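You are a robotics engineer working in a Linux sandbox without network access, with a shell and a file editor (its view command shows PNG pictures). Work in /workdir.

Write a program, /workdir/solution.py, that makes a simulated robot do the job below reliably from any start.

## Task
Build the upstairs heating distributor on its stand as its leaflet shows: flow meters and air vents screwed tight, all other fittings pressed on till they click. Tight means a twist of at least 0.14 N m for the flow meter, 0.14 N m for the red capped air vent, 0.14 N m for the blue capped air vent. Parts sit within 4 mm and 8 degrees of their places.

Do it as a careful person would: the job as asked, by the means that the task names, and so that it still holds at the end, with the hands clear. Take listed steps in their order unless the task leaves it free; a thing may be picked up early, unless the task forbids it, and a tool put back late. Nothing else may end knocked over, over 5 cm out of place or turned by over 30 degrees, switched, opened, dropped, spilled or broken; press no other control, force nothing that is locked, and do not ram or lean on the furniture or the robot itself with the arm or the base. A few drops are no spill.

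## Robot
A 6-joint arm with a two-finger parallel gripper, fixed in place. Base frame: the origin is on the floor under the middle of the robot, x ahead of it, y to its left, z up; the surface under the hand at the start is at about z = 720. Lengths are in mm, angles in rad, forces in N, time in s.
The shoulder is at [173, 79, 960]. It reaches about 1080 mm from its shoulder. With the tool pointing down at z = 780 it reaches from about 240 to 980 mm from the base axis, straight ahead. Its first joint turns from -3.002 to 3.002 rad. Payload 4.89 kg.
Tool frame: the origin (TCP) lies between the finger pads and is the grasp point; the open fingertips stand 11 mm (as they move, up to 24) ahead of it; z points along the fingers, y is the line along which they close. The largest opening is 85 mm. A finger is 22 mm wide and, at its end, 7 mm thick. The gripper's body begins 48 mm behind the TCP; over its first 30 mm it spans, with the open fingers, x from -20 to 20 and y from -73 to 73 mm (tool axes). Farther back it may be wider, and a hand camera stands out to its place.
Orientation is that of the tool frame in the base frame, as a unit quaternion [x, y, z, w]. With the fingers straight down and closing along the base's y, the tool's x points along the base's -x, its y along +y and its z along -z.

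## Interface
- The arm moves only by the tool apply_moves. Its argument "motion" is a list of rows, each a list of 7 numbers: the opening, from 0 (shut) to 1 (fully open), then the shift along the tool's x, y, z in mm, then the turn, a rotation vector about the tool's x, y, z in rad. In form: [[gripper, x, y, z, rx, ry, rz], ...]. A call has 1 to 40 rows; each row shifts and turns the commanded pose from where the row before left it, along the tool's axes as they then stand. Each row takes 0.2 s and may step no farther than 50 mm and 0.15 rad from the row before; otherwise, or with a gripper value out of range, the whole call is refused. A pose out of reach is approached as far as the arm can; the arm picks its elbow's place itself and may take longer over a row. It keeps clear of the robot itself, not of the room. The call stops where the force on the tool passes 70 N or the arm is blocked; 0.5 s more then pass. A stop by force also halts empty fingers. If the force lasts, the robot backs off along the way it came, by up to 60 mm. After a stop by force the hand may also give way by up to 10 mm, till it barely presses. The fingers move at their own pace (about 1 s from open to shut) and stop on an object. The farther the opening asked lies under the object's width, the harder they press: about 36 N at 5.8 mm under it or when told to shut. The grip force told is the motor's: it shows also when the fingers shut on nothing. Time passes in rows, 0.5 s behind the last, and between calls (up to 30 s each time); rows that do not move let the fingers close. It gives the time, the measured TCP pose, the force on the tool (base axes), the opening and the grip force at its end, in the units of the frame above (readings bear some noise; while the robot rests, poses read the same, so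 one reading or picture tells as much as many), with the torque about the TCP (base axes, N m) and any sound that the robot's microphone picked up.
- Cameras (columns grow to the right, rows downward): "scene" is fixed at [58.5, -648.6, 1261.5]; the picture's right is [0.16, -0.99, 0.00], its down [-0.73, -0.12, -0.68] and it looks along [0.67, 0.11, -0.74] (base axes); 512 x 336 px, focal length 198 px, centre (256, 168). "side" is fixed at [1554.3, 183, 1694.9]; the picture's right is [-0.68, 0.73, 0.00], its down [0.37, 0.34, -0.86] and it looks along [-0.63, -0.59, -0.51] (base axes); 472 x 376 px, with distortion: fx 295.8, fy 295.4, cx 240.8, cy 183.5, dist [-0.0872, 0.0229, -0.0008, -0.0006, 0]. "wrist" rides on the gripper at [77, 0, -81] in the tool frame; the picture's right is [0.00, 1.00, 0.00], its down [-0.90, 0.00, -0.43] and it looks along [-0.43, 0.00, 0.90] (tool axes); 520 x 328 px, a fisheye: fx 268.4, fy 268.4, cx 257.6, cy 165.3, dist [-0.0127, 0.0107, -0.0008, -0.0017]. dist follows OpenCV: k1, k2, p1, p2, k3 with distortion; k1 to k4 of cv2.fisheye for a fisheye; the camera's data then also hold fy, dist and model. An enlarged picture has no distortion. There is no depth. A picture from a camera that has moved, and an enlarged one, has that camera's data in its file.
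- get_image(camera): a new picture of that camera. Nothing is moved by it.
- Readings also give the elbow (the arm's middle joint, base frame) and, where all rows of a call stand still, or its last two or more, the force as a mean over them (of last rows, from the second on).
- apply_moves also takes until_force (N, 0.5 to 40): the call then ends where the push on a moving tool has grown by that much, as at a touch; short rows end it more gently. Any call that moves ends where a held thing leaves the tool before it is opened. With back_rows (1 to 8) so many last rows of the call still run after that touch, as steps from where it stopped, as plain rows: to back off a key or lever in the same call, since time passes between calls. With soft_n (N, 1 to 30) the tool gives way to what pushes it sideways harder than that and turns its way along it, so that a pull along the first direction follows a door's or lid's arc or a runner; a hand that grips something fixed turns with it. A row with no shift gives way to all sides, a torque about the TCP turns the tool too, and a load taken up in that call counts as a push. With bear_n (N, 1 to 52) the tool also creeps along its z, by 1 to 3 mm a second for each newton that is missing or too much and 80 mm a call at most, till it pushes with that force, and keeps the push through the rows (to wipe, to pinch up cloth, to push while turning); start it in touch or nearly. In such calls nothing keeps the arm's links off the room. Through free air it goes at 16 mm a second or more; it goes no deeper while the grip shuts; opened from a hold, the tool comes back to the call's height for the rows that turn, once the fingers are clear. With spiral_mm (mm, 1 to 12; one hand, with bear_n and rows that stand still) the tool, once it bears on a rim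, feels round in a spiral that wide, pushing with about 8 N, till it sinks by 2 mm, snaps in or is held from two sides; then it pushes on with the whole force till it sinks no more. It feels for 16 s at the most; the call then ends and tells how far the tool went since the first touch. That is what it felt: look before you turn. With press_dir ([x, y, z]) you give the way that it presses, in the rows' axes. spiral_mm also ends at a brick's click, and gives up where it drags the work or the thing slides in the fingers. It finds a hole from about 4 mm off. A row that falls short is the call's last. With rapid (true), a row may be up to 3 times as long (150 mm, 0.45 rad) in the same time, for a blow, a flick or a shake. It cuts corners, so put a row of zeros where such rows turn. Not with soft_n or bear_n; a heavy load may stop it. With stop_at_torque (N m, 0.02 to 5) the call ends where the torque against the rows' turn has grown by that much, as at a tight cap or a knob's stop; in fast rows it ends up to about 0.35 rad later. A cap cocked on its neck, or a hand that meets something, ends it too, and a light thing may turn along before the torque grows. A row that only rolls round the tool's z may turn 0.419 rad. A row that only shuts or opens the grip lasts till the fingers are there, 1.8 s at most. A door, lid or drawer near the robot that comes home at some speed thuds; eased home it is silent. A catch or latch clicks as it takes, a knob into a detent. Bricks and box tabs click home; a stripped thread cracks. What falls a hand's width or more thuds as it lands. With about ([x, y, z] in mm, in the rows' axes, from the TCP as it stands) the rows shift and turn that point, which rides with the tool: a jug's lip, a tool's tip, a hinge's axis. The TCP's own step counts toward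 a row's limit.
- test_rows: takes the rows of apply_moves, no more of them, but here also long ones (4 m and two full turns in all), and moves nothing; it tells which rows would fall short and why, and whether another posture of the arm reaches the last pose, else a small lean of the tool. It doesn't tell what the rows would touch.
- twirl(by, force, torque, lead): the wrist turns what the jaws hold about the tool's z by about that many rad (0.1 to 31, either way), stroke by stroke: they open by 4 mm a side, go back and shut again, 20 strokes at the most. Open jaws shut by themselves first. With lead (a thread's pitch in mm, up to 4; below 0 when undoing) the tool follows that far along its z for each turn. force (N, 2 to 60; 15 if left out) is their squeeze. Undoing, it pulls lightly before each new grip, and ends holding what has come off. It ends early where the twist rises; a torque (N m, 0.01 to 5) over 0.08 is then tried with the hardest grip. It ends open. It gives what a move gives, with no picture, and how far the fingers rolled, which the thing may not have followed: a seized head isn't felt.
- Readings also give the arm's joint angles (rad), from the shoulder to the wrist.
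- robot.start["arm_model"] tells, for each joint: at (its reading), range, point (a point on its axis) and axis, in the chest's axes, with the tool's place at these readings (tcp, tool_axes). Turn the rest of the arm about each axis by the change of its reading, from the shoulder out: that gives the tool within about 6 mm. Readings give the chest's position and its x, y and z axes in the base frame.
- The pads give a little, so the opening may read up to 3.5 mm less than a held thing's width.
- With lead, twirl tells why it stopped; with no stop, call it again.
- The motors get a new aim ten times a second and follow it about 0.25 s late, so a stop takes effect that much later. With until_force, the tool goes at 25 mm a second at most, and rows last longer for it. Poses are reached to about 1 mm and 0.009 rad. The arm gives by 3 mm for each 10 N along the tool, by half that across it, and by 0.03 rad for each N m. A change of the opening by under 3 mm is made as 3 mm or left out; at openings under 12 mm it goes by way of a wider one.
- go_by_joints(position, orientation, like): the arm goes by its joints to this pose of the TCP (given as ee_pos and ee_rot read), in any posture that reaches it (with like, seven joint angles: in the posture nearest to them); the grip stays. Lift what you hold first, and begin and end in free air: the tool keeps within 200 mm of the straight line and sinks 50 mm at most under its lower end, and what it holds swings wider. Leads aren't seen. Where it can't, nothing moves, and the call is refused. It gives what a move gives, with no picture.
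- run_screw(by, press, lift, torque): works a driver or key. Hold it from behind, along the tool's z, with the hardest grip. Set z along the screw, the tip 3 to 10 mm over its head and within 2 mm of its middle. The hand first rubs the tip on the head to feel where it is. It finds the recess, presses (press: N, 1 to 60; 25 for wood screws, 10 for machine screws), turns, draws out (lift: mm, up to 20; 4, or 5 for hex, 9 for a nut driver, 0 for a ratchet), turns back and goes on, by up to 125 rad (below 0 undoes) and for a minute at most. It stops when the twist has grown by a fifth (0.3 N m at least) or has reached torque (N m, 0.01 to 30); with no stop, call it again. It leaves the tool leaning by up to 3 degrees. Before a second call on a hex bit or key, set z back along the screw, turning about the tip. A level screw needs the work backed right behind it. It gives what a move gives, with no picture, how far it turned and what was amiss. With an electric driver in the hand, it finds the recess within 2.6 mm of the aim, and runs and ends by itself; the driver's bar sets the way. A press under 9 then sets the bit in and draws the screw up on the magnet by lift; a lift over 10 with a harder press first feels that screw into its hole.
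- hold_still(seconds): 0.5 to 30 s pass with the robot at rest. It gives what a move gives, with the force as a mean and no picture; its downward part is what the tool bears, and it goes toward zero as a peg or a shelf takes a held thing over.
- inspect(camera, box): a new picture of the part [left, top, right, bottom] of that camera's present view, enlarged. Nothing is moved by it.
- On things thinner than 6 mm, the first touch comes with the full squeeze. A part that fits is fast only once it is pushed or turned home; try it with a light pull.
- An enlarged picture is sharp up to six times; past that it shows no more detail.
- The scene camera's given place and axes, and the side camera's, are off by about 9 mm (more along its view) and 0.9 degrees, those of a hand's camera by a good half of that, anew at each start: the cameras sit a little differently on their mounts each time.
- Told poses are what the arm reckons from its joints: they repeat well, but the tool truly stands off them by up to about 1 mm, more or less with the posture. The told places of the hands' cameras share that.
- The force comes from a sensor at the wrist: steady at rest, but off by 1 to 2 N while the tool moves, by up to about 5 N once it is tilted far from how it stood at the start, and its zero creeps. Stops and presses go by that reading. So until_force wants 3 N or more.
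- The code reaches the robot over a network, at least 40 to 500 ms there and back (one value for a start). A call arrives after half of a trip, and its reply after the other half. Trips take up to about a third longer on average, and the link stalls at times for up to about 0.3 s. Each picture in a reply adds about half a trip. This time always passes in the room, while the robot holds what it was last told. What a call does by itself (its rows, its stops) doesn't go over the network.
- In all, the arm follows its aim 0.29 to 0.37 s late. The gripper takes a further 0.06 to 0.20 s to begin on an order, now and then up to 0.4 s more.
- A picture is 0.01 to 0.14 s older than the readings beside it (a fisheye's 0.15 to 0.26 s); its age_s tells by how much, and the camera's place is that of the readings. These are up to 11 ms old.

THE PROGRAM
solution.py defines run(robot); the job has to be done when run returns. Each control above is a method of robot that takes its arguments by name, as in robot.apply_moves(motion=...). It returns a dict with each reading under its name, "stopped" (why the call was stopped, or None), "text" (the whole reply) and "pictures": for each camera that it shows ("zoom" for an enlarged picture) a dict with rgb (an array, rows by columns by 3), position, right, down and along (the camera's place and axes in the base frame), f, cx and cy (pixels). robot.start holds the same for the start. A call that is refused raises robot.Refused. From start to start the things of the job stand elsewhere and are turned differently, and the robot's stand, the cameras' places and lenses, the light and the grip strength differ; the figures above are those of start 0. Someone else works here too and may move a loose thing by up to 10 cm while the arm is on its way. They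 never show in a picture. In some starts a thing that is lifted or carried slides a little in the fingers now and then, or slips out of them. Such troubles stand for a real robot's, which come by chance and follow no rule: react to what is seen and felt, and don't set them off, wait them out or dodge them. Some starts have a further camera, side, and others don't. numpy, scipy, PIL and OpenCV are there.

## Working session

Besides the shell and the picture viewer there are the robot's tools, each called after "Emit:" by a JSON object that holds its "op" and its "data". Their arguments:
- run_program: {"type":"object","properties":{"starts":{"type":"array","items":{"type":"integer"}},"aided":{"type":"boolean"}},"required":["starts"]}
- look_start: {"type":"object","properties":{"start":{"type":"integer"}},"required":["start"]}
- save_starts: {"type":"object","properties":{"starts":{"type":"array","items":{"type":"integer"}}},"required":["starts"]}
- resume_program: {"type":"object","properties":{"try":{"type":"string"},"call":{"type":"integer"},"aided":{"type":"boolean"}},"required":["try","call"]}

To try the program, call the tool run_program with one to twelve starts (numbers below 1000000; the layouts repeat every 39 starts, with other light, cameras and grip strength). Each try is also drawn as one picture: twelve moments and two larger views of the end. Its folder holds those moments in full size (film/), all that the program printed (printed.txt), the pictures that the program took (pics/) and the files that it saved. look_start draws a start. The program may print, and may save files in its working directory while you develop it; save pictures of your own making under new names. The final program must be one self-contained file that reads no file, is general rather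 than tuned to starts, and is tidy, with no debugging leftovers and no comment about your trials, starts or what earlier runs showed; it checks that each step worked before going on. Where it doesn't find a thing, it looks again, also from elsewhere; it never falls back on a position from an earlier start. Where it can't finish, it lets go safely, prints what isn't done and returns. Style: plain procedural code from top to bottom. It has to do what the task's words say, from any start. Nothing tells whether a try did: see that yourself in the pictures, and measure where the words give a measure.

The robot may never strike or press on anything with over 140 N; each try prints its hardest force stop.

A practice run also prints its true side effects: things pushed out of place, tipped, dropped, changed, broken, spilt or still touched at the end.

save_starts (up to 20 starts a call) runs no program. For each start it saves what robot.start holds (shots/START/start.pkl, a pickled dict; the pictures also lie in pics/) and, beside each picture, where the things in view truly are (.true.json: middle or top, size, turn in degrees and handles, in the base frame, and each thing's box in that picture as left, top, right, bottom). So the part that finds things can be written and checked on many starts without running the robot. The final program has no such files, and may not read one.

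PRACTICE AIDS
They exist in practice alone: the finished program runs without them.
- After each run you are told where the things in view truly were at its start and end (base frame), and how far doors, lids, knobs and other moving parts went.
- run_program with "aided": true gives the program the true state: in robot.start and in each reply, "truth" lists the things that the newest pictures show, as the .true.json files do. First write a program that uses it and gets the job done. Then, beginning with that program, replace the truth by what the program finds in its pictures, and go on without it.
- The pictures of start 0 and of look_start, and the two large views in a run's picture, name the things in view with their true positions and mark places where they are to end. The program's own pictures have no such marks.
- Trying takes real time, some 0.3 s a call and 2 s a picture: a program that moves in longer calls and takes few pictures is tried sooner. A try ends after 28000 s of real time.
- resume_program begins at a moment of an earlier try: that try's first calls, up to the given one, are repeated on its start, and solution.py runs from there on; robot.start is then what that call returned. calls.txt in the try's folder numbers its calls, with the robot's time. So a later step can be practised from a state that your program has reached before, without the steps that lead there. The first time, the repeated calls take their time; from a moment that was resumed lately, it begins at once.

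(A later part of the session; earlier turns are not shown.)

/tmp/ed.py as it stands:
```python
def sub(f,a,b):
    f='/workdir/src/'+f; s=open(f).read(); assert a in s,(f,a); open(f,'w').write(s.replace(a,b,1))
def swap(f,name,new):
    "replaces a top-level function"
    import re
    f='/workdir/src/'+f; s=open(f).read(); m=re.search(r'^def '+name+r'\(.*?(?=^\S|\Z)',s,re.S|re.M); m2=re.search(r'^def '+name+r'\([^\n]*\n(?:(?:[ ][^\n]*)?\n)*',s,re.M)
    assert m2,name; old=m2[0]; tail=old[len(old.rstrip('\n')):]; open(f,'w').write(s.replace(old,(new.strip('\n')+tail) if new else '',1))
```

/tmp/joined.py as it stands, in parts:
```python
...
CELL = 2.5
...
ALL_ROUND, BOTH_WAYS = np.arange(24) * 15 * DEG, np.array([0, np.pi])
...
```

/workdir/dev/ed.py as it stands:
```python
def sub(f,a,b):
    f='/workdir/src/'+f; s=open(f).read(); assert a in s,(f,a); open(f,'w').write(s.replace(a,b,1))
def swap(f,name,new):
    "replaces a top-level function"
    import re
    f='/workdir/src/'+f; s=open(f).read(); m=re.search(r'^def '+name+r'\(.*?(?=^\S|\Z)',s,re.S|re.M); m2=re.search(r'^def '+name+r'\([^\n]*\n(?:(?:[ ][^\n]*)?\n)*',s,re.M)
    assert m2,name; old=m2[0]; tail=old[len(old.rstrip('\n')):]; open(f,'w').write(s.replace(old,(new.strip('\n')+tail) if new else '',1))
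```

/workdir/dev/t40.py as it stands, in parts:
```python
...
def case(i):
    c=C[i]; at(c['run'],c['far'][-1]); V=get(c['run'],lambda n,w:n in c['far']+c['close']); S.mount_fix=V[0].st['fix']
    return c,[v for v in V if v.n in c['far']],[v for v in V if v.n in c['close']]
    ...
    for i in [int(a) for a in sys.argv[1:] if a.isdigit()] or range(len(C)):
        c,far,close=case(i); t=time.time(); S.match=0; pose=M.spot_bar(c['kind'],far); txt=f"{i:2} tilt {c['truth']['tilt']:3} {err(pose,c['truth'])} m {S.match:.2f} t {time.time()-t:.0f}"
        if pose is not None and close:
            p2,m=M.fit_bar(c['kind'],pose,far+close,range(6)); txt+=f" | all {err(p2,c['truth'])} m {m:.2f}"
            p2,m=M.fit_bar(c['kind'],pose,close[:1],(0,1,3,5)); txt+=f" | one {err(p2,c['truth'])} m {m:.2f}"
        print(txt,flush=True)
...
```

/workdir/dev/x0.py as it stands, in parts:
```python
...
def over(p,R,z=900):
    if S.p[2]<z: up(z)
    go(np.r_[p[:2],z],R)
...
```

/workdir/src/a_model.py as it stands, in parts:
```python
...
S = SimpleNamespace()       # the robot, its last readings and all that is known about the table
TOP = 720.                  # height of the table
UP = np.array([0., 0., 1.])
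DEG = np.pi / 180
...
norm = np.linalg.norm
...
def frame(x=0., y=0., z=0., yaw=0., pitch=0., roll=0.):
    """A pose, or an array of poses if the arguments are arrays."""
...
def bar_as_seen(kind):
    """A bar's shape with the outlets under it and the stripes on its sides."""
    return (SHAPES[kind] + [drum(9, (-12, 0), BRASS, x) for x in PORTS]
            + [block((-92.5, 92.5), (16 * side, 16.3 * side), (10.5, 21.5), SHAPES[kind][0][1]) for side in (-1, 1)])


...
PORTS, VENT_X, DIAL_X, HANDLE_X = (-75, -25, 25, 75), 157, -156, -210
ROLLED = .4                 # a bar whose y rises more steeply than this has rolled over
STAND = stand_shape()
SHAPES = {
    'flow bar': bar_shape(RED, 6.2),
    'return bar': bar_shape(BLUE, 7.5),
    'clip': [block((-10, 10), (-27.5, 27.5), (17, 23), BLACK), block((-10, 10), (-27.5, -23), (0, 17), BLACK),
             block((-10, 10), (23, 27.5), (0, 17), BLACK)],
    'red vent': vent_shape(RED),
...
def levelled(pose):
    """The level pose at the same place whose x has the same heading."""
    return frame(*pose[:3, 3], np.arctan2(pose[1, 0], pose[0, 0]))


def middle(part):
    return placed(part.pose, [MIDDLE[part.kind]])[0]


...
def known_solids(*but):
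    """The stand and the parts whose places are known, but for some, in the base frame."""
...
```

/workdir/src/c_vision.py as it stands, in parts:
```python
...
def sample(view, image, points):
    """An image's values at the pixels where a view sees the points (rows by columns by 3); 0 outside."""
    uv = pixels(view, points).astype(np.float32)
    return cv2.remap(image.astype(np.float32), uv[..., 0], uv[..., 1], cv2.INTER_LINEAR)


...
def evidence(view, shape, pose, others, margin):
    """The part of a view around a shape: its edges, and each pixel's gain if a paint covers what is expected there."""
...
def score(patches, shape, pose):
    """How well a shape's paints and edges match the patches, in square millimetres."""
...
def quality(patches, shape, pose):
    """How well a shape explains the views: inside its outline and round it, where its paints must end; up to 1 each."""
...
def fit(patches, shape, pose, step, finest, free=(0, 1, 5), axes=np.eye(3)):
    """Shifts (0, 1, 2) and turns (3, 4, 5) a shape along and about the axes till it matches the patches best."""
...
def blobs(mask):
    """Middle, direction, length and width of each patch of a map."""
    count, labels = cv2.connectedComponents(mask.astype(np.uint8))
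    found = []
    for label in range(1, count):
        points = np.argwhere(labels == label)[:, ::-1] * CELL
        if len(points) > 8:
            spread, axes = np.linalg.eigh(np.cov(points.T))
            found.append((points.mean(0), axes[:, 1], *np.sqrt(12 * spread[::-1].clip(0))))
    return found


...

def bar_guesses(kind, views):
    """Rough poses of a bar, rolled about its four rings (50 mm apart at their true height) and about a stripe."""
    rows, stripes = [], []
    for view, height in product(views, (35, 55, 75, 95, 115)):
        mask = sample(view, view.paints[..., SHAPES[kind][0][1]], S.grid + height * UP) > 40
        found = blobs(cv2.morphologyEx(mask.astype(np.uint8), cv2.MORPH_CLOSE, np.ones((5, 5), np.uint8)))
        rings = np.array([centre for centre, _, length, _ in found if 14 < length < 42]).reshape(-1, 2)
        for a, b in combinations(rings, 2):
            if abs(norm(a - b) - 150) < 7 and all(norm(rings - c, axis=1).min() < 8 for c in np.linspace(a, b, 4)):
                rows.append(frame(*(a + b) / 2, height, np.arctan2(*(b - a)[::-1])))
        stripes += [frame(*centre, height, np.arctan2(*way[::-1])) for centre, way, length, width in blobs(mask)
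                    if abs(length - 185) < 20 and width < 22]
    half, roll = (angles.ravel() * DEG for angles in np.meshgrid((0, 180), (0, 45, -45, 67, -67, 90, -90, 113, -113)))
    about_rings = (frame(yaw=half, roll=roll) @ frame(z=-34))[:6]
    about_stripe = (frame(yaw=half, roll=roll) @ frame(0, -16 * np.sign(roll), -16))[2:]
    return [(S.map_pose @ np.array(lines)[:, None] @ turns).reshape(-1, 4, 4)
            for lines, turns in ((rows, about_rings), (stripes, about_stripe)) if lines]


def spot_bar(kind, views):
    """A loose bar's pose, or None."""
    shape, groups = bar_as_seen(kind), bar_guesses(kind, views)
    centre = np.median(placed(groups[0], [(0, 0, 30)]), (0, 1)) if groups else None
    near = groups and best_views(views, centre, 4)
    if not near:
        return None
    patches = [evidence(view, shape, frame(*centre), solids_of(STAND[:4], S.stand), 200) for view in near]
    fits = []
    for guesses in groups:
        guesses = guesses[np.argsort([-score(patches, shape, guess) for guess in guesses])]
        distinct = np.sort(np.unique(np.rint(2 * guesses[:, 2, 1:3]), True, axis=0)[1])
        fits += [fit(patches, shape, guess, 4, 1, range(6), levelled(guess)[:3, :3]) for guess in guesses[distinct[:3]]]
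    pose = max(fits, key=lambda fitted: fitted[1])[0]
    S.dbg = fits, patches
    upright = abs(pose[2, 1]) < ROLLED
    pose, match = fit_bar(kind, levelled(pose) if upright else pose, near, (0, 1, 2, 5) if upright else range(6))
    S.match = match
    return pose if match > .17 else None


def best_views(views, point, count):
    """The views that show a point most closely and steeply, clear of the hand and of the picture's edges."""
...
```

```bash
cd /workdir && python dev/t40.py 23 25 12 9 20 -p
```

```text
23 tilt   0 None m 0.13 t 1
[('roll  -40 ( 40) e [1 3 2]', 5403), ('roll  -65 ( 65) e [ 1 -1 -3]', 5742), ('roll  110 (110) e [4 1 3]', 5575)]
25 tilt   0 roll   51 ( 51) e [-1 -1 11] m 0.33 t 1 | all roll   52 ( 52) e [ 1 -2 14] m 0.06 | one roll   49 ( 49) e [ 3 -2 11] m 0.01
[('roll   50 ( 50) e [ 1 -1 23]', 5253), ('roll   68 ( 68) e [15 -2 26]', 5062), ('roll -114 (114) e [15 -4 27]', 4479)]
12 tilt   0 None m 0.15 t 1
[('roll   46 ( 46) e [ 4  1 17]', 4634), ('roll   73 ( 73) e [0 0 3]', 5860), ('roll  -43 ( 43) e [-64   1  17]', 3385)]
 9 tilt  93 roll  -81 (-12) e [ 1 -1 -1] m 0.31 t 2 | all roll  -80 (-13) e [ 1 -1 -1] m 0.31 | one roll  -80 (-13) e [ 0 -1 -1] m 0.30
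[('roll  -81 (-12) e [ 1 -1 -1]', 10209), ('roll  -69 (-24) e [ 0 -5 -3]', 9264), ('roll   97 (  4) e [ 2  1 -2]', 8264)]
20 tilt  90 roll   71 (-19) e [-73 -27 -33] m 0.60 t 1 | all roll   71 (-19) e [-72 -27 -33] m 0.15 | one roll   66 (-24) e [-74 -18 -33] m 0.56
[('roll   71 (-19) e [-73 -27 -33]', 9173), ('roll -110 ( 20) e [-75 -25 -32]', 9116), ('roll  -70 (-20) e [ -6 -29 -33]', 8475)]
```

View /workdir/view/a.png

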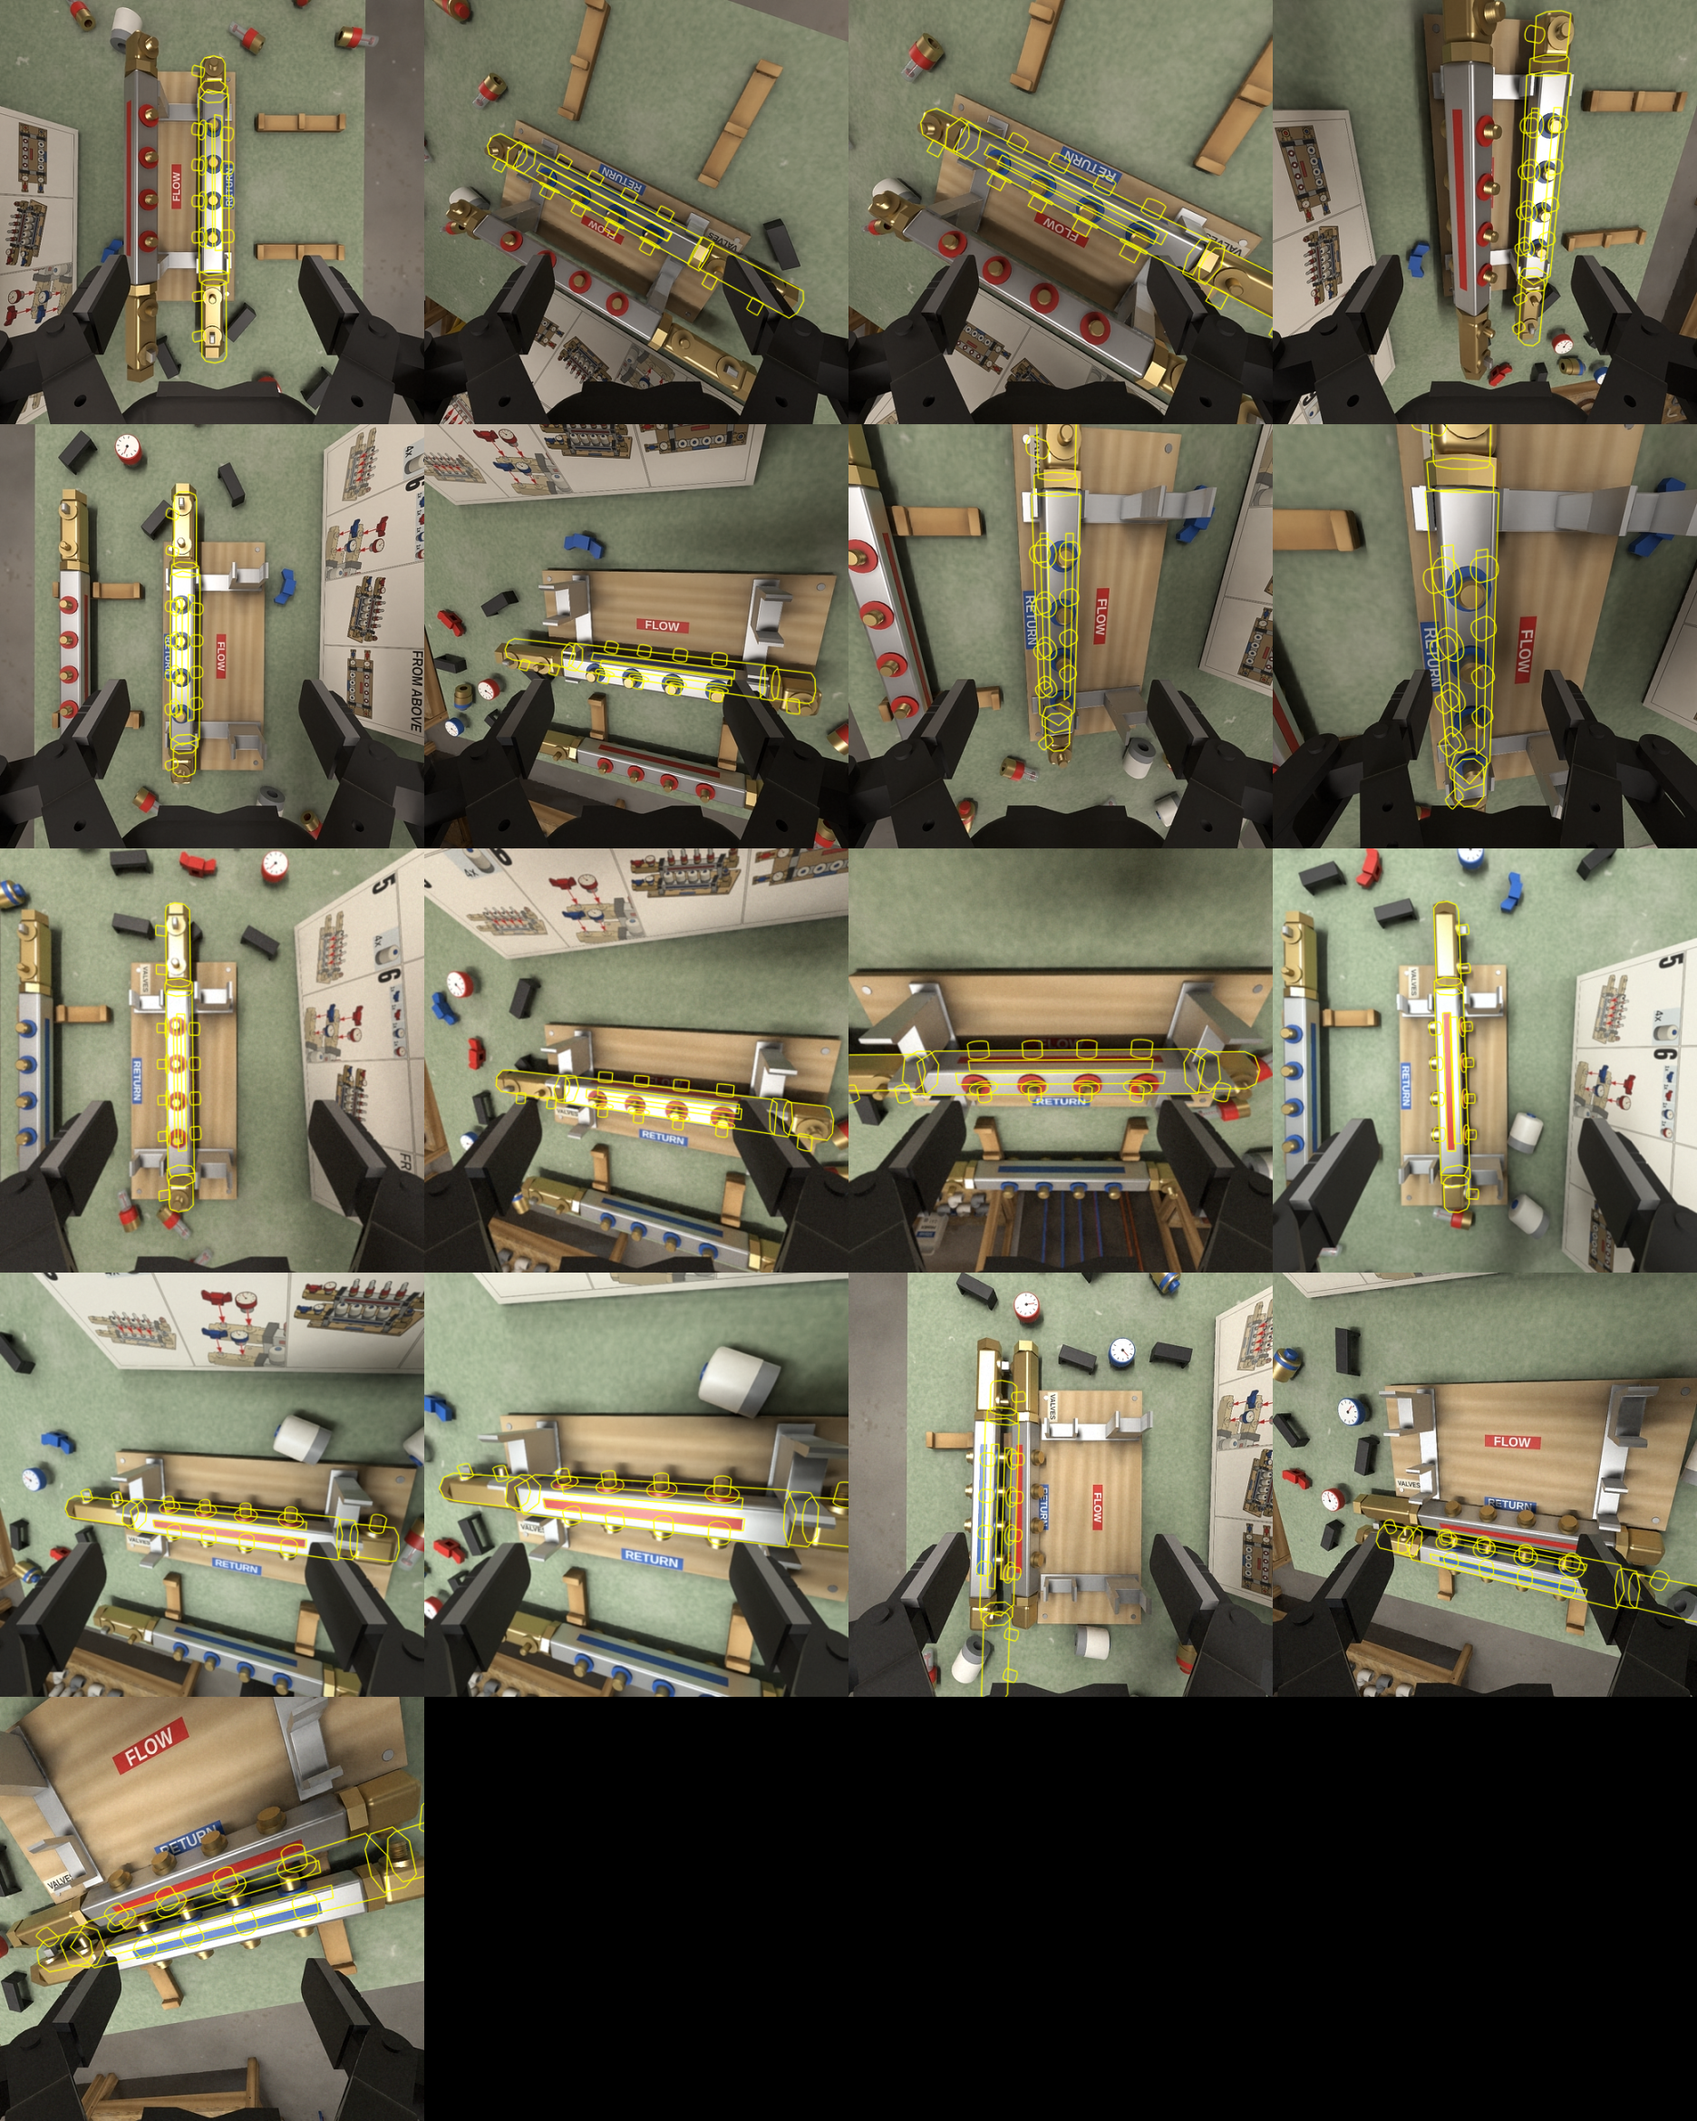

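```bash
cd /workdir && cat > /tmp/e1.py <<'E'
import sys; sys.path.insert(0,'dev')
from ed import *
swap('c_vision.py','fit_bar','''
def fit_bar(bar, pose, views, free):
    """A bar's pose, and how well it matches: by the rings and studs of its ports, or by all of it if it has rolled."""
    marks, others = (bar_as_seen(bar.kind), known_solids(bar)) if rolled(pose) else (SHAPES[bar.kind][:8], [])
    patches = [evidence(view, marks, pose, others, 16) for view in views]
    pose = fit(patches, marks, pose, 2, .05, (*free, 3) if rolled(pose) else free, levelled(pose)[:3, :3])[0]
    return pose, quality(patches, marks, pose)[0]
''')
swap('c_vision.py','bar_guesses','''
def bar_lines(kind, views):
    """Level poses along which a bar may lie: its rings and stripes make a streak 185 mm long at their true height."""
    lines = []
    for view, height in product(views, range(30, 120, 15)):
        mask = sample(view, view.paints[..., SHAPES[kind][0][1]], S.grid + height * UP) > 40
        streaks = blobs(cv2.morphologyEx(mask.astype(np.uint8), cv2.MORPH_CLOSE, np.ones((15, 15), np.uint8)))
        lines += [S.map_pose @ frame(*centre, height, np.arctan2(*way[::-1]))
                  for centre, way, length, width in streaks if 158 < length < 195 and width < 65]
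    return np.reshape(lines, (-1, 4, 4))
''')
swap('c_vision.py','spot_bar','''
def spot_bar(bar, views):
    """A loose bar's pose, or None. It is tried along the lines that most views agree on, turned and rolled all ways."""
    shape, lines = bar_as_seen(bar.kind), bar_lines(bar.kind, views)
    lines = lines[max(norm((lines - lines[:, None])[..., :2, 3], axis=-1) < 60, key=sum, default=[])]
    near = len(lines) and best_views(views, lines[:, :3, 3].mean(0), 4)
    if not near:
        return None
    patches = [evidence(view, shape, frame(*lines[0, :2, 3], TOP + 16), known_solids(), 200) for view in near]
    fits = []
    for roll in np.array([0, 45, -45, 70, -70, 90, -90, 115, -115]) * DEG:
        turns = frame(z=-16, yaw=BOTH_WAYS[:, None]) @ frame(y=(-10, 0, 10), roll=roll) @ frame(z=-16)
        guesses = (lines[::len(lines) // 8 + 1, None, None] @ turns).reshape(-1, 4, 4)
        guess = max(guesses, key=lambda guess: score(patches, shape, guess))
        fits.append(fit(patches, shape, guess, 4, 1, range(6), levelled(guess)[:3, :3]))
    pose = max(fits, key=lambda fitted: fitted[1])[0]
    S.dbg = fits, patches
    pose, match = fit_bar(bar, pose, near, range(6)) if rolled(pose) else fit_bar(bar, levelled(pose), near, (0, 1, 2, 5))
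    S.match = match
    return pose if match > .17 else None
''')
sub('a_model.py','''ROLLED = .4                 # a bar whose y rises more steeply than this has rolled over\n''','')
sub('a_model.py','''def middle(part):''','''def rolled(pose):
    """Whether a bar at this pose has rolled over."""
    return pose[2, 2] < .92


def middle(part):''')
sub('../dev/t40.py',"pose=M.spot_bar(c['kind'],far)","bar=[p for p in S.parts if p.kind==c['kind']][0]; bar.pose=None; pose=M.spot_bar(bar,far)")
sub('../dev/t40.py',"M.fit_bar(c['kind'],pose,far","M.fit_bar(bar,pose,far")
sub('../dev/t40.py',"M.fit_bar(c['kind'],pose,close[:1],(0,1,3,5))","M.fit_bar(bar,pose,close[:1],(0,1,5))")
E
python /tmp/e1.py; cat > dev/t40.sh <<'E'
(python dev/t40.py $(seq 0 20) "$@" > /tmp/a.txt 2>&1 & python dev/t40.py $(seq 21 41) "$@" > /tmp/b.txt 2>&1; wait); cat /tmp/a.txt /tmp/b.txt
E
sh dev/t40.sh
```

```text
 0 tilt  67 roll  -63 ( -4) e [2 0 0] m 0.73 t 3 | all roll  -64 ( -3) e [ 2  0 -1] m 0.68 | one roll  -64 ( -3) e [ 2 -1  0] m 0.64
 1 tilt  66 roll  -69 (  3) e [ 1 -2 -2] m 0.75 t 5 | all roll  -68 (  2) e [ 1 -2 -2] m 0.78 | one roll  -71 (  5) e [ 2 -2 -2] m 0.77
 2 tilt  68 roll  -70 (  2) e [ 1 -3  1] m 0.75 t 4 | all roll  -71 (  3) e [ 1 -2 -2] m 0.78 | one roll  -69 (  1) e [ 2 -1  1] m 0.78
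 3 tilt  67 roll  -66 ( -1) e [ 0 -2  1] m 0.76 t 5 | all roll  -66 ( -1) e [ 1 -1  0] m 0.79 | one roll  -66 ( -1) e [2 0 1] m 0.79
 4 tilt  67 roll  -65 ( -2) e [ 2  0 -1] m 0.73 t 4 | all roll  -64 ( -3) e [2 0 0] m 0.74 | one roll  -64 ( -3) e [ 2  0 -1] m 0.75
 5 tilt  67 roll  -63 ( -4) e [2 0 0] m 0.78 t 3 | all roll  -65 ( -2) e [2 0 0] m 0.68 | one roll  -65 ( -2) e [2 0 0] m 0.63
 6 tilt  59 roll  -63 (  4) e [ 0 -2 -1] m 0.75 t 4 | all roll  -62 (  3) e [ 1 -2 -1] m 0.79 | one roll  -59 (  0) e [ 1 -1 -1] m 0.76
 7 tilt   0 roll    0 (  0) e [ 0  0 -1] m 0.48 t 2 | all roll    1 (  1) e [ 0  1 -1] m 0.63 | one roll    0 (  0) e [ 1  0 -1] m 0.64
 8 tilt  99 roll  107 (  8) e [ 1 -1  2] m 0.84 t 4 | all roll  107 (  8) e [ 1 -1  2] m 0.77 | one roll  105 (  6) e [ 0 -1  2] m 0.72
 9 tilt  93 roll  -81 (-12) e [ 1 -1 -2] m 0.36 t 4 | all roll  -81 (-12) e [ 1 -1 -1] m 0.39 | one roll  -81 (-12) e [ 1 -1 -2] m 0.43
10 tilt  50 roll  -50 ( -0) e [0 2 1] m 0.63 t 4 | all roll  -46 ( -4) e [0 1 0] m 0.63 | one roll  -45 ( -5) e [1 1 1] m 0.58
11 tilt  49 roll  -53 (  4) e [1 3 1] m 0.63 t 4 | all roll  -53 (  4) e [1 3 1] m 0.63 | one roll  -53 (  4) e [1 3 1] m 0.00
12 tilt   0 roll    0 (  0) e [0 0 0] m 0.75 t 2 | all roll   -5 (  5) e [0 1 0] m 0.79 | one roll    0 (  0) e [ 0 -1  0] m 0.85
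13 tilt   0 roll    0 (  0) e [ 1  1 -1] m 0.72 t 4 | all roll    1 (  1) e [ 0  0 -1] m 0.75 | one roll    0 (  0) e [ 0  0 -1] m 0.68
14 tilt  70 roll   78 (  8) e [ 1 -1 -2] m 0.74 t 4 | all roll   73 (  3) e [ 1  0 -2] m 0.77 | one roll   73 (  3) e [ 0  0 -2] m 0.78
15 tilt  62 roll   66 (  4) e [0 0 0] m 0.71 t 4 | all roll   65 (  3) e [1 0 0] m 0.75 | one roll   64 (  2) e [1 0 0] m 0.79
16 tilt  64 roll   62 ( -2) e [0 0 0] m 0.71 t 5 | all roll   62 ( -2) e [1 0 0] m 0.75 | one roll   62 ( -2) e [1 0 0] m 0.77
17 tilt   0 roll    0 (  0) e [1 1 0] m 0.56 t 3 | all roll   -1 (  1) e [1 1 0] m 0.68 | one roll    0 (  0) e [1 1 0] m 0.65
18 tilt  90 roll  -82 ( -8) e [-66 -10 -13] m 0.76 t 1 | all roll  -84 ( -6) e [-67  -6  -9] m 0.60 | one roll  -82 ( -8) e [-67  -7 -13] m 0.53
19 tilt 116 roll  121 (  5) e [3 5 6] m 0.78 t 2 | all roll  119 (  3) e [1 0 1] m 0.85 | one roll  118 (  2) e [0 2 6] m 0.81
20 tilt  90 roll  -81 ( -9) e [ 0 -2 -1] m 0.64 t 4 | all roll  -79 (-11) e [ 0 -2  0] m 0.69 | one roll  -78 (-12) e [ 0 -3 -1] m 0.73
21 tilt  47 roll   49 (  2) e [ 1 -3  1] m 0.60 t 3 | all roll   44 ( -3) e [ 1 -1  2] m 0.61 | one roll   44 ( -3) e [ 1 -1  1] m 0.56
22 tilt  46 roll   46 (  0) e [ 1 -2  1] m 0.61 t 4 | all roll   45 ( -1) e [ 0 -2  1] m 0.67 | one roll   43 ( -3) e [ 0 -1  1] m 0.66
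23 tilt   0 roll    0 (  0) e [ 0 -2  1] m 0.73 t 3 | all roll   -0 (  0) e [ 0 -2  1] m 0.70 | one roll    0 (  0) e [ 0 -2  1] m 0.76
24 tilt   0 roll    0 (  0) e [ 0 -1  2] m 0.81 t 3 | all roll    1 (  1) e [ 0 -1  1] m 0.82 | one roll    0 (  0) e [0 0 2] m 0.81
25 tilt   0 roll    0 (  0) e [ 1 -1  1] m 0.58 t 3 | all roll   -1 (  1) e [1 0 0] m 0.72 | one roll    0 (  0) e [ 0 -1  1] m 0.78
26 tilt   0 roll    0 (  0) e [ 2  0 -2] m 0.63 t 4 | all roll   -4 (  4) e [ 1  2 -1] m 0.72 | one roll    0 (  0) e [ 1  0 -2] m 0.64
27 tilt   0 roll    0 (  0) e [0 0 0] m 0.53 t 3 | all roll   -1 (  2) e [1 1 0] m 0.49 | one roll    0 (  0) e [0 1 0] m 0.52
28 tilt  79 roll -102 ( 23) e [-67  -5   3] m 0.66 t 1 | all roll  -96 ( 17) e [-68  -5   1] m 0.61 | one roll  -94 ( 15) e [-67  -2   3] m 0.56
29 tilt  90 roll   97 (  7) e [-1 -3  5] m 0.74 t 3 | all roll   97 (  7) e [ 0 -3  4] m 0.72 | one roll   96 (  6) e [-1 -3  5] m 0.67
30 tilt  16 roll    0 (-16) e [0 5 1] m 0.80 t 4 | all roll    8 ( -8) e [0 2 0] m 0.86 | one roll    0 (-16) e [1 5 1] m 0.83
31 tilt   0 roll    0 (  0) e [1 0 0] m 0.62 t 3 | all roll    3 (  3) e [ 0 -1  0] m 0.71 | one roll    0 (  0) e [0 0 0] m 0.71
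32 tilt   0 roll    0 (  0) e [ 0 -1  0] m 0.57 t 3 | all roll   -1 (  1) e [1 1 0] m 0.68 | one roll    0 (  0) e [0 0 0] m 0.50
33 tilt  63 roll  -59 ( -4) e [1 1 3] m 0.81 t 4 | all roll  -59 ( -4) e [1 1 3] m 0.82 | one roll  -59 ( -4) e [1 1 3] m 0.83
34 tilt   0 roll    0 (  0) e [ 0 -1  0] m 0.58 t 4 | all roll   -1 (  1) e [ 0 -1  1] m 0.68 | one roll    0 (  0) e [ 0 -1  0] m 0.63
35 tilt   0 roll    0 (  0) e [0 0 0] m 0.82 t 4 | all roll   -5 (  5) e [1 2 0] m 0.82 | one roll    0 (  0) e [1 0 0] m 0.73
36 tilt 120 None m 0.00 t 0
37 tilt 122 roll  116 ( -6) e [2 0 2] m 0.74 t 3 | all roll  115 ( -7) e [0 0 1] m 0.73 | one roll  118 ( -4) e [1 1 2] m 0.71
38 tilt  59 roll   58 ( -1) e [ 1 -1  2] m 0.77 t 4 | all roll   58 ( -1) e [ 1 -1  1] m 0.77 | one roll   58 ( -1) e [2 0 2] m 0.77
39 tilt   0 roll    0 (  0) e [1 1 2] m 0.55 t 3 | all roll    1 (  1) e [1 0 1] m 0.66 | one roll    0 (  0) e [2 0 2] m 0.54
40 tilt  74 roll   74 ( -0) e [1 0 2] m 0.78 t 5
41 tilt 115 roll  119 (  4) e [2 3 6] m 0.90 t 2 | all roll  119 (  4) e [ 0 -2  1] m 0.85 | one roll  118 (  3) e [0 0 6] m 0.82
```

```bash
cd /workdir && python dev/t40.py 18 28 20 36 -p
```

```text
18 tilt  90 roll  -82 ( -8) e [-66 -10 -13] m 0.76 t 2 | all roll  -84 ( -6) e [-67  -6  -9] m 0.60 | one roll  -82 ( -8) e [-67  -7 -13] m 0.53
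[('roll    5 (-85) e [12  3  1]', 6228), ('roll   46 (-44) e [ 8 14 -3]', 8850), ('roll  -43 (-47) e [-63  15  -3]', 8931), ('roll   70 (-20) e [6 4 2]', 8790), ('roll  -82 ( -8) e [-66 -10 -13]', 9308), ('roll   92 (  2) e [  0 -14 -13]', 8997), ('roll  -90 ( -0) e [-69 -13 -13]', 8957), ('roll  117 ( 27) e [-63  -4 -14]', 8706), ('roll -117 ( 27) e [2 7 2]', 8040)]
28 tilt  79 roll -102 ( 23) e [-67  -5   3] m 0.66 t 1 | all roll  -96 ( 17) e [-68  -5   1] m 0.61 | one roll  -94 ( 15) e [-67  -2   3] m 0.56
[('roll   -2 (-77) e [  0  -8 -13]', 5364), ('roll   45 (-34) e [ 4 12  4]', 6672), ('roll  -45 (-34) e [-64  14   6]', 6587), ('roll   70 ( -9) e [ 1 -7 -8]', 7734), ('roll  -71 ( -8) e [-67  -7  -8]', 7652), ('roll   85 (  6) e [ 4 11 18]', 7993), ('roll  -85 (  6) e [-64  11  18]', 7977), ('roll  103 ( 24) e [ 1 -6  3]', 8104), ('roll -103 ( 24) e [-67  -5   3]', 8108)]
20 tilt  90 roll  -81 ( -9) e [ 0 -2 -1] m 0.64 t 5 | all roll  -79 (-11) e [ 0 -2  0] m 0.69 | one roll  -78 (-12) e [ 0 -3 -1] m 0.73
[('roll   12 (-78) e [-1  2  3]', 14924), ('roll   35 (-55) e [2 0 4]', 15988), ('roll  -64 (-26) e [ 0 -4  5]', 19905), ('roll   72 (-18) e [-68  -5  -4]', 20099), ('roll  -78 (-12) e [ 0 -1  3]', 22346), ('roll   84 ( -6) e [-68   0  -2]', 20430), ('roll  -81 ( -9) e [ 0 -3 -1]', 22421), ('roll  111 ( 21) e [-1  0  5]', 18874), ('roll  -83 ( -7) e [0 1 2]', 22393)]
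36 tilt 120 None m 0.00 t 0
[('roll   12 (-108) e [-54  57  -4]', 14924), ('roll   35 (-85) e [-51  54  -3]', 15988), ('roll  -64 (-56) e [-53  51  -2]', 19905), ('roll   72 (-48) e [-121   50  -11]', 20099), ('roll  -78 (-42) e [-53  54  -4]', 22346), ('roll   84 (-36) e [-121   54   -9]', 20430), ('roll  -81 (-39) e [-53  52  -8]', 22421), ('roll  111 ( -9) e [-54  55  -2]', 18874), ('roll  -83 (-37) e [-53  55  -5]', 22393)]
```

View /workdir/view/a.png

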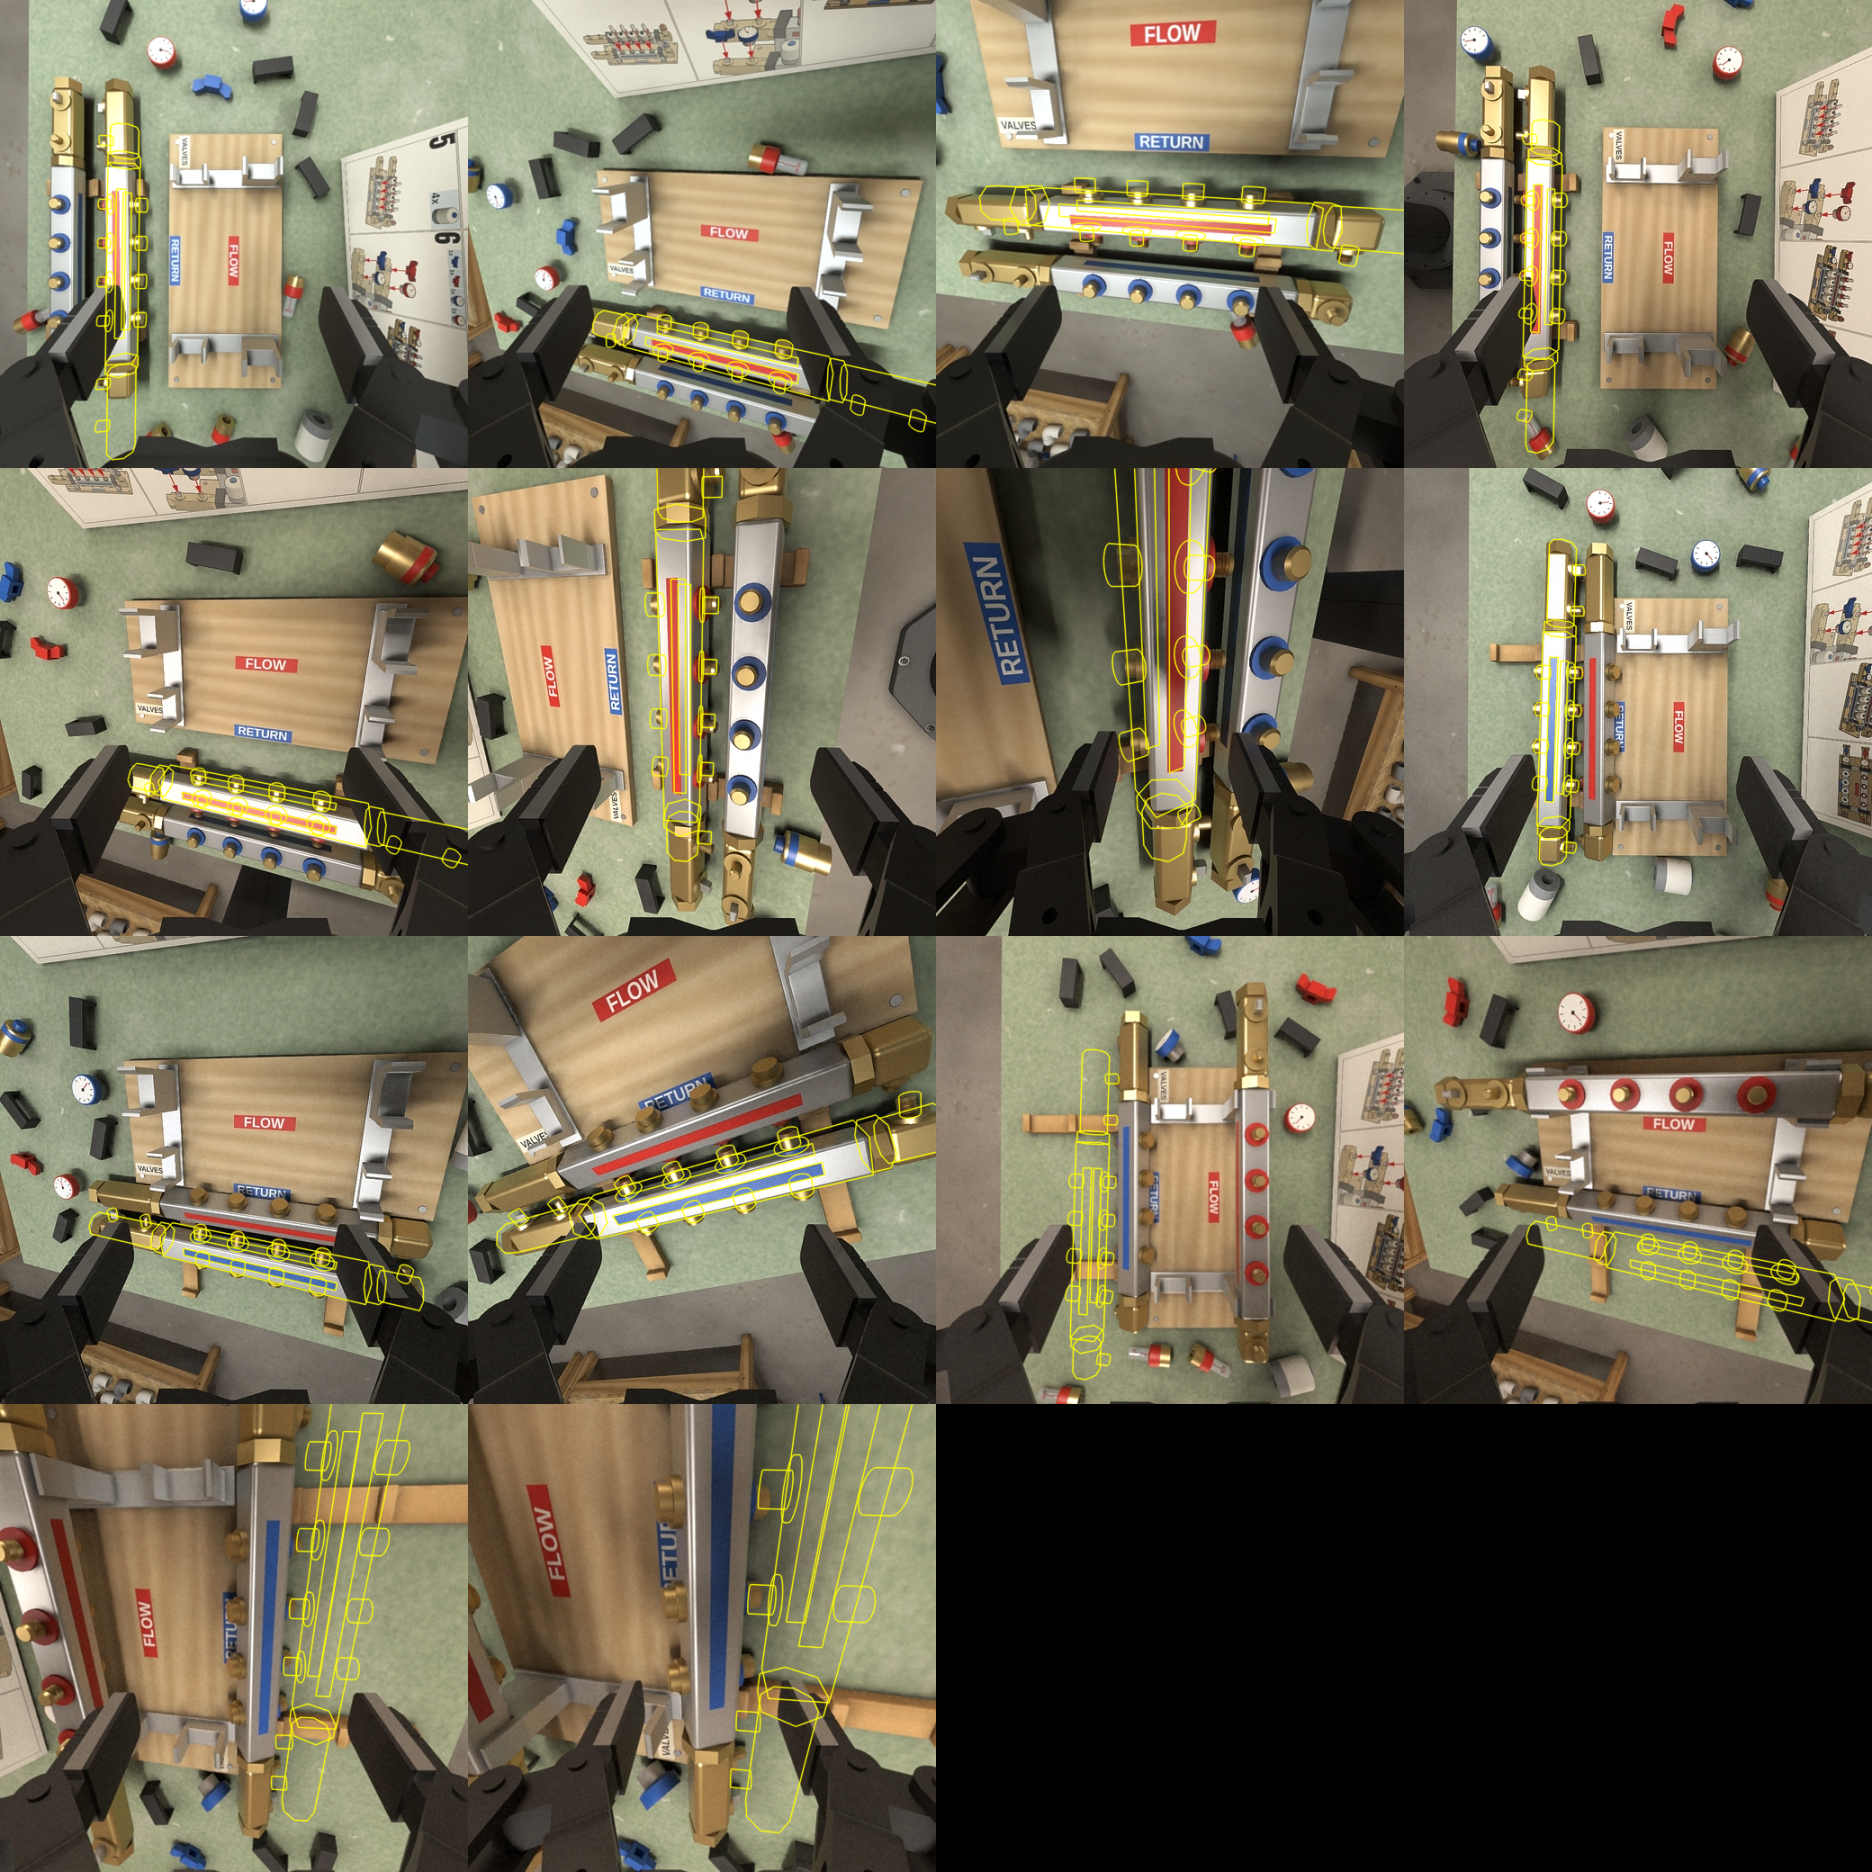

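```bash
cd /workdir && cat > /tmp/e1.py <<'E'
import sys; sys.path.insert(0,'dev')
from ed import *
sub('c_vision.py','''            spread, axes = np.linalg.eigh(np.cov(points.T))
            found.append((points.mean(0), axes[:, 1], *np.sqrt(12 * spread[::-1].clip(0))))''','''            axes = np.linalg.eigh(np.cov(points.T))[1]
            low, high = np.quantile(points @ axes, (.01, .99), 0)
            found.append((axes @ (low + high) / 2, axes[:, 1], *(high - low + CELL)[::-1]))''')
sub('c_vision.py','158 < length < 195 and width < 65','165 < length < 195 and width < 70')
sub('c_vision.py','''    near = len(lines) and best_views(views, lines[:, :3, 3].mean(0), 4)
''','''    near = len(lines) and (views if len(views) <= 4 else best_views(views, lines[:, :3, 3].mean(0), 4))
''')
sub('../dev/t40.py',"c['far']+c['close']); S.mount","c['far']+c['close']); V=[v for v in V if v.n not in c['far'][2:] or len(c['far'])>4]; S.mount")
E
python /tmp/e1.py; sh dev/t40.sh | cut -c1-60,60-100 > /tmp/r1.txt; sh dev/t40.sh "x=[M.SHAPES[k].__setitem__(8,(M.SHAPES[k][8][0],M.GREY)) for k in ('flow bar','return bar')]" | cut -c12-100 > /tmp/r2.txt; paste <(cut -c1-52 /tmp/r1.txt) <(cut -c1-42 /tmp/r2.txt)
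```

```text
 0 tilt  67 roll  -61 ( -6) e [ 2 -2 -2] m 0.71 t 5 	 roll  -63 ( -4) e [ 2 -2 -2] m 0.64 t 4 |
 1 tilt  66 roll  -68 (  2) e [ 1 -2 -1] m 0.75 t 4 	 roll  -68 (  2) e [ 1 -2 -1] m 0.54 t 4 |
 2 tilt  68 roll  -66 ( -2) e [ 1 -2  1] m 0.76 t 5 	 roll  -67 ( -1) e [ 1 -2  1] m 0.48 t 5 |
 3 tilt  67 roll  -66 ( -1) e [ 1 -2  2] m 0.76 t 5 	 roll  -66 ( -1) e [ 1 -2  2] m 0.48 t 5 |
 4 tilt  67 roll  -62 ( -5) e [2 0 1] m 0.73 t 4 | a	 roll  -63 ( -4) e [2 0 0] m 0.65 t 5 | al
 5 tilt  67 roll  -63 ( -4) e [2 0 1] m 0.73 t 4 | a	 roll  -65 ( -2) e [ 2  0 -1] m 0.65 t 5 |
 6 tilt  59 roll  -67 (  8) e [ 1 -2  0] m 0.75 t 5 	 roll  -68 (  9) e [ 1 -3 -1] m 0.54 t 5 |
 7 tilt   0 roll    0 (  0) e [ 0  0 -2] m 0.48 t 2 	 roll    0 (  0) e [ 0  0 -2] m 0.48 t 2 |
 8 tilt  99 roll  107 (  8) e [ 0 -1  2] m 0.84 t 4 	 roll  106 (  7) e [ 1 -1  3] m 0.32 t 4 |
 9 tilt  93 roll  -80 (-13) e [ 2 -1  1] m 0.37 t 4 	 roll  -96 (  3) e [2 2 0] m 0.31 t 4 | al
10 tilt  50 roll  -47 ( -3) e [0 1 1] m 0.63 t 3 | a	 roll  -48 ( -2) e [0 2 1] m 0.57 t 5 | al
11 tilt  49 roll  -55 (  6) e [1 3 0] m 0.60 t 3 | a	 roll  -50 (  1) e [1 3 1] m 0.57 t 4 | al
12 tilt   0 roll    0 (  0) e [ 0 -1  0] m 0.75 t 3 	 roll    0 (  0) e [0 0 0] m 0.75 t 3 | al
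13 tilt   0 roll    0 (  0) e [ 1  1 -1] m 0.71 t 3 	 roll    0 (  0) e [ 1  1 -1] m 0.71 t 3 |
14 tilt  70 roll   78 (  8) e [ 1 -2 -3] m 0.74 t 4 	 roll   73 (  3) e [ 1 -1 -4] m 0.55 t 4 |
15 tilt  62 roll   68 (  6) e [1 0 0] m 0.71 t 5 | a	 roll   64 (  2) e [1 0 0] m 0.60 t 6 | al
16 tilt  64 roll   64 ( -0) e [1 0 0] m 0.72 t 6 | a	 roll   67 (  3) e [0 0 0] m 0.57 t 6 | al
17 tilt   0 roll    0 (  0) e [ 1  1 -1] m 0.56 t 3 	 roll    0 (  0) e [ 1  1 -1] m 0.56 t 3 |
18 tilt  90 roll   96 (  6) e [ 2 -2  2] m 0.74 t 3 	 roll   86 ( -4) e [ 0 -4 -5] m 0.35 t 3 |
19 tilt 116 roll  123 (  7) e [ 1 -1  0] m 0.85 t 4 	 roll  118 (  2) e [2 0 1] m 0.74 t 4 | al
20 tilt  90 roll  -82 ( -8) e [ 0 -2  0] m 0.65 t 5 	 roll  -86 ( -4) e [1 1 1] m 0.49 t 4 | al
21 tilt  47 roll   51 (  4) e [ 1 -3  1] m 0.60 t 4 	 roll   43 ( -4) e [ 2 -1  3] m 0.52 t 4 |
22 tilt  46 roll   46 ( -0) e [ 0 -2  1] m 0.61 t 4 	 roll   46 (  0) e [ 0 -2  1] m 0.52 t 4 |
23 tilt   0 roll    0 (  0) e [ 1 -2  0] m 0.73 t 3 	 roll    0 (  0) e [ 0 -2  1] m 0.73 t 3 |
24 tilt   0 roll    0 (  0) e [ 0 -1  1] m 0.80 t 3 	 roll    0 (  0) e [ 0 -1  1] m 0.80 t 2 |
25 tilt   0 roll    0 (  0) e [ 1 -1  1] m 0.58 t 3 	 roll    0 (  0) e [ 1 -1  1] m 0.58 t 4 |
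26 tilt   0 roll    0 (  0) e [ 2  1 -1] m 0.62 t 4 	 roll    0 (  0) e [ 2  1 -1] m 0.63 t 4 |
27 tilt   0 roll    0 (  0) e [1 1 1] m 0.46 t 3 | a	 roll    0 (  0) e [0 1 1] m 0.46 t 3 | al
28 tilt  79 roll   92 ( 13) e [1 0 5] m 0.69 t 3 | a	 roll   70 ( -9) e [-1 -2 -6] m 0.48 t 3 |
29 tilt  90 roll   85 ( -5) e [0 0 1] m 0.76 t 5 | a	 roll   98 (  8) e [-1 -3  4] m 0.59 t 5 |
30 tilt  16 roll    0 (-16) e [0 5 0] m 0.80 t 4 | a	 roll    0 (-16) e [0 5 0] m 0.79 t 5 | al
31 tilt   0 roll    0 (  0) e [1 0 0] m 0.62 t 3 | a	 roll    0 (  0) e [ 1 -1  0] m 0.62 t 3 |
32 tilt   0 roll    0 (  0) e [0 0 0] m 0.57 t 4 | a	 roll    0 (  0) e [0 0 0] m 0.57 t 3 | al
33 tilt  63 roll  -59 ( -4) e [0 1 4] m 0.80 t 5 | a	 roll  -56 ( -7) e [ 0 -2 -2] m 0.72 t 5 |
34 tilt   0 roll    0 (  0) e [0 0 1] m 0.58 t 3 | a	 roll    0 (  0) e [0 0 1] m 0.58 t 4 | al
35 tilt   0 roll    0 (  0) e [ 0 -1  0] m 0.82 t 4 	 roll    0 (  0) e [1 0 1] m 0.81 t 4 | al
36 tilt 120 roll  118 ( -2) e [2 0 0] m 0.77 t 4 | a	 roll  123 (  3) e [ 1 -1  0] m 0.73 t 4 |
37 tilt 122 roll  115 ( -7) e [2 1 2] m 0.73 t 3 | a	 roll  114 ( -8) e [0 0 2] m 0.60 t 5 | al
38 tilt  59 roll   64 (  5) e [ 1 -2  0] m 0.75 t 4 	 roll   64 (  5) e [ 1 -2  0] m 0.63 t 4 |
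39 tilt   0 roll    0 (  0) e [1 1 1] m 0.55 t 3 | a	 roll    0 (  0) e [1 1 1] m 0.55 t 4 | al
40 tilt  74 roll   75 (  1) e [2 0 5] m 0.78 t 4	 roll   76 (  2) e [ 2 -1  1] m 0.62 t 5
41 tilt 115 roll  123 (  8) e [-1 -4 -3] m 0.83 t 5 	 roll  121 (  6) e [-1 -3 -1] m 0.70 t 5 |
```

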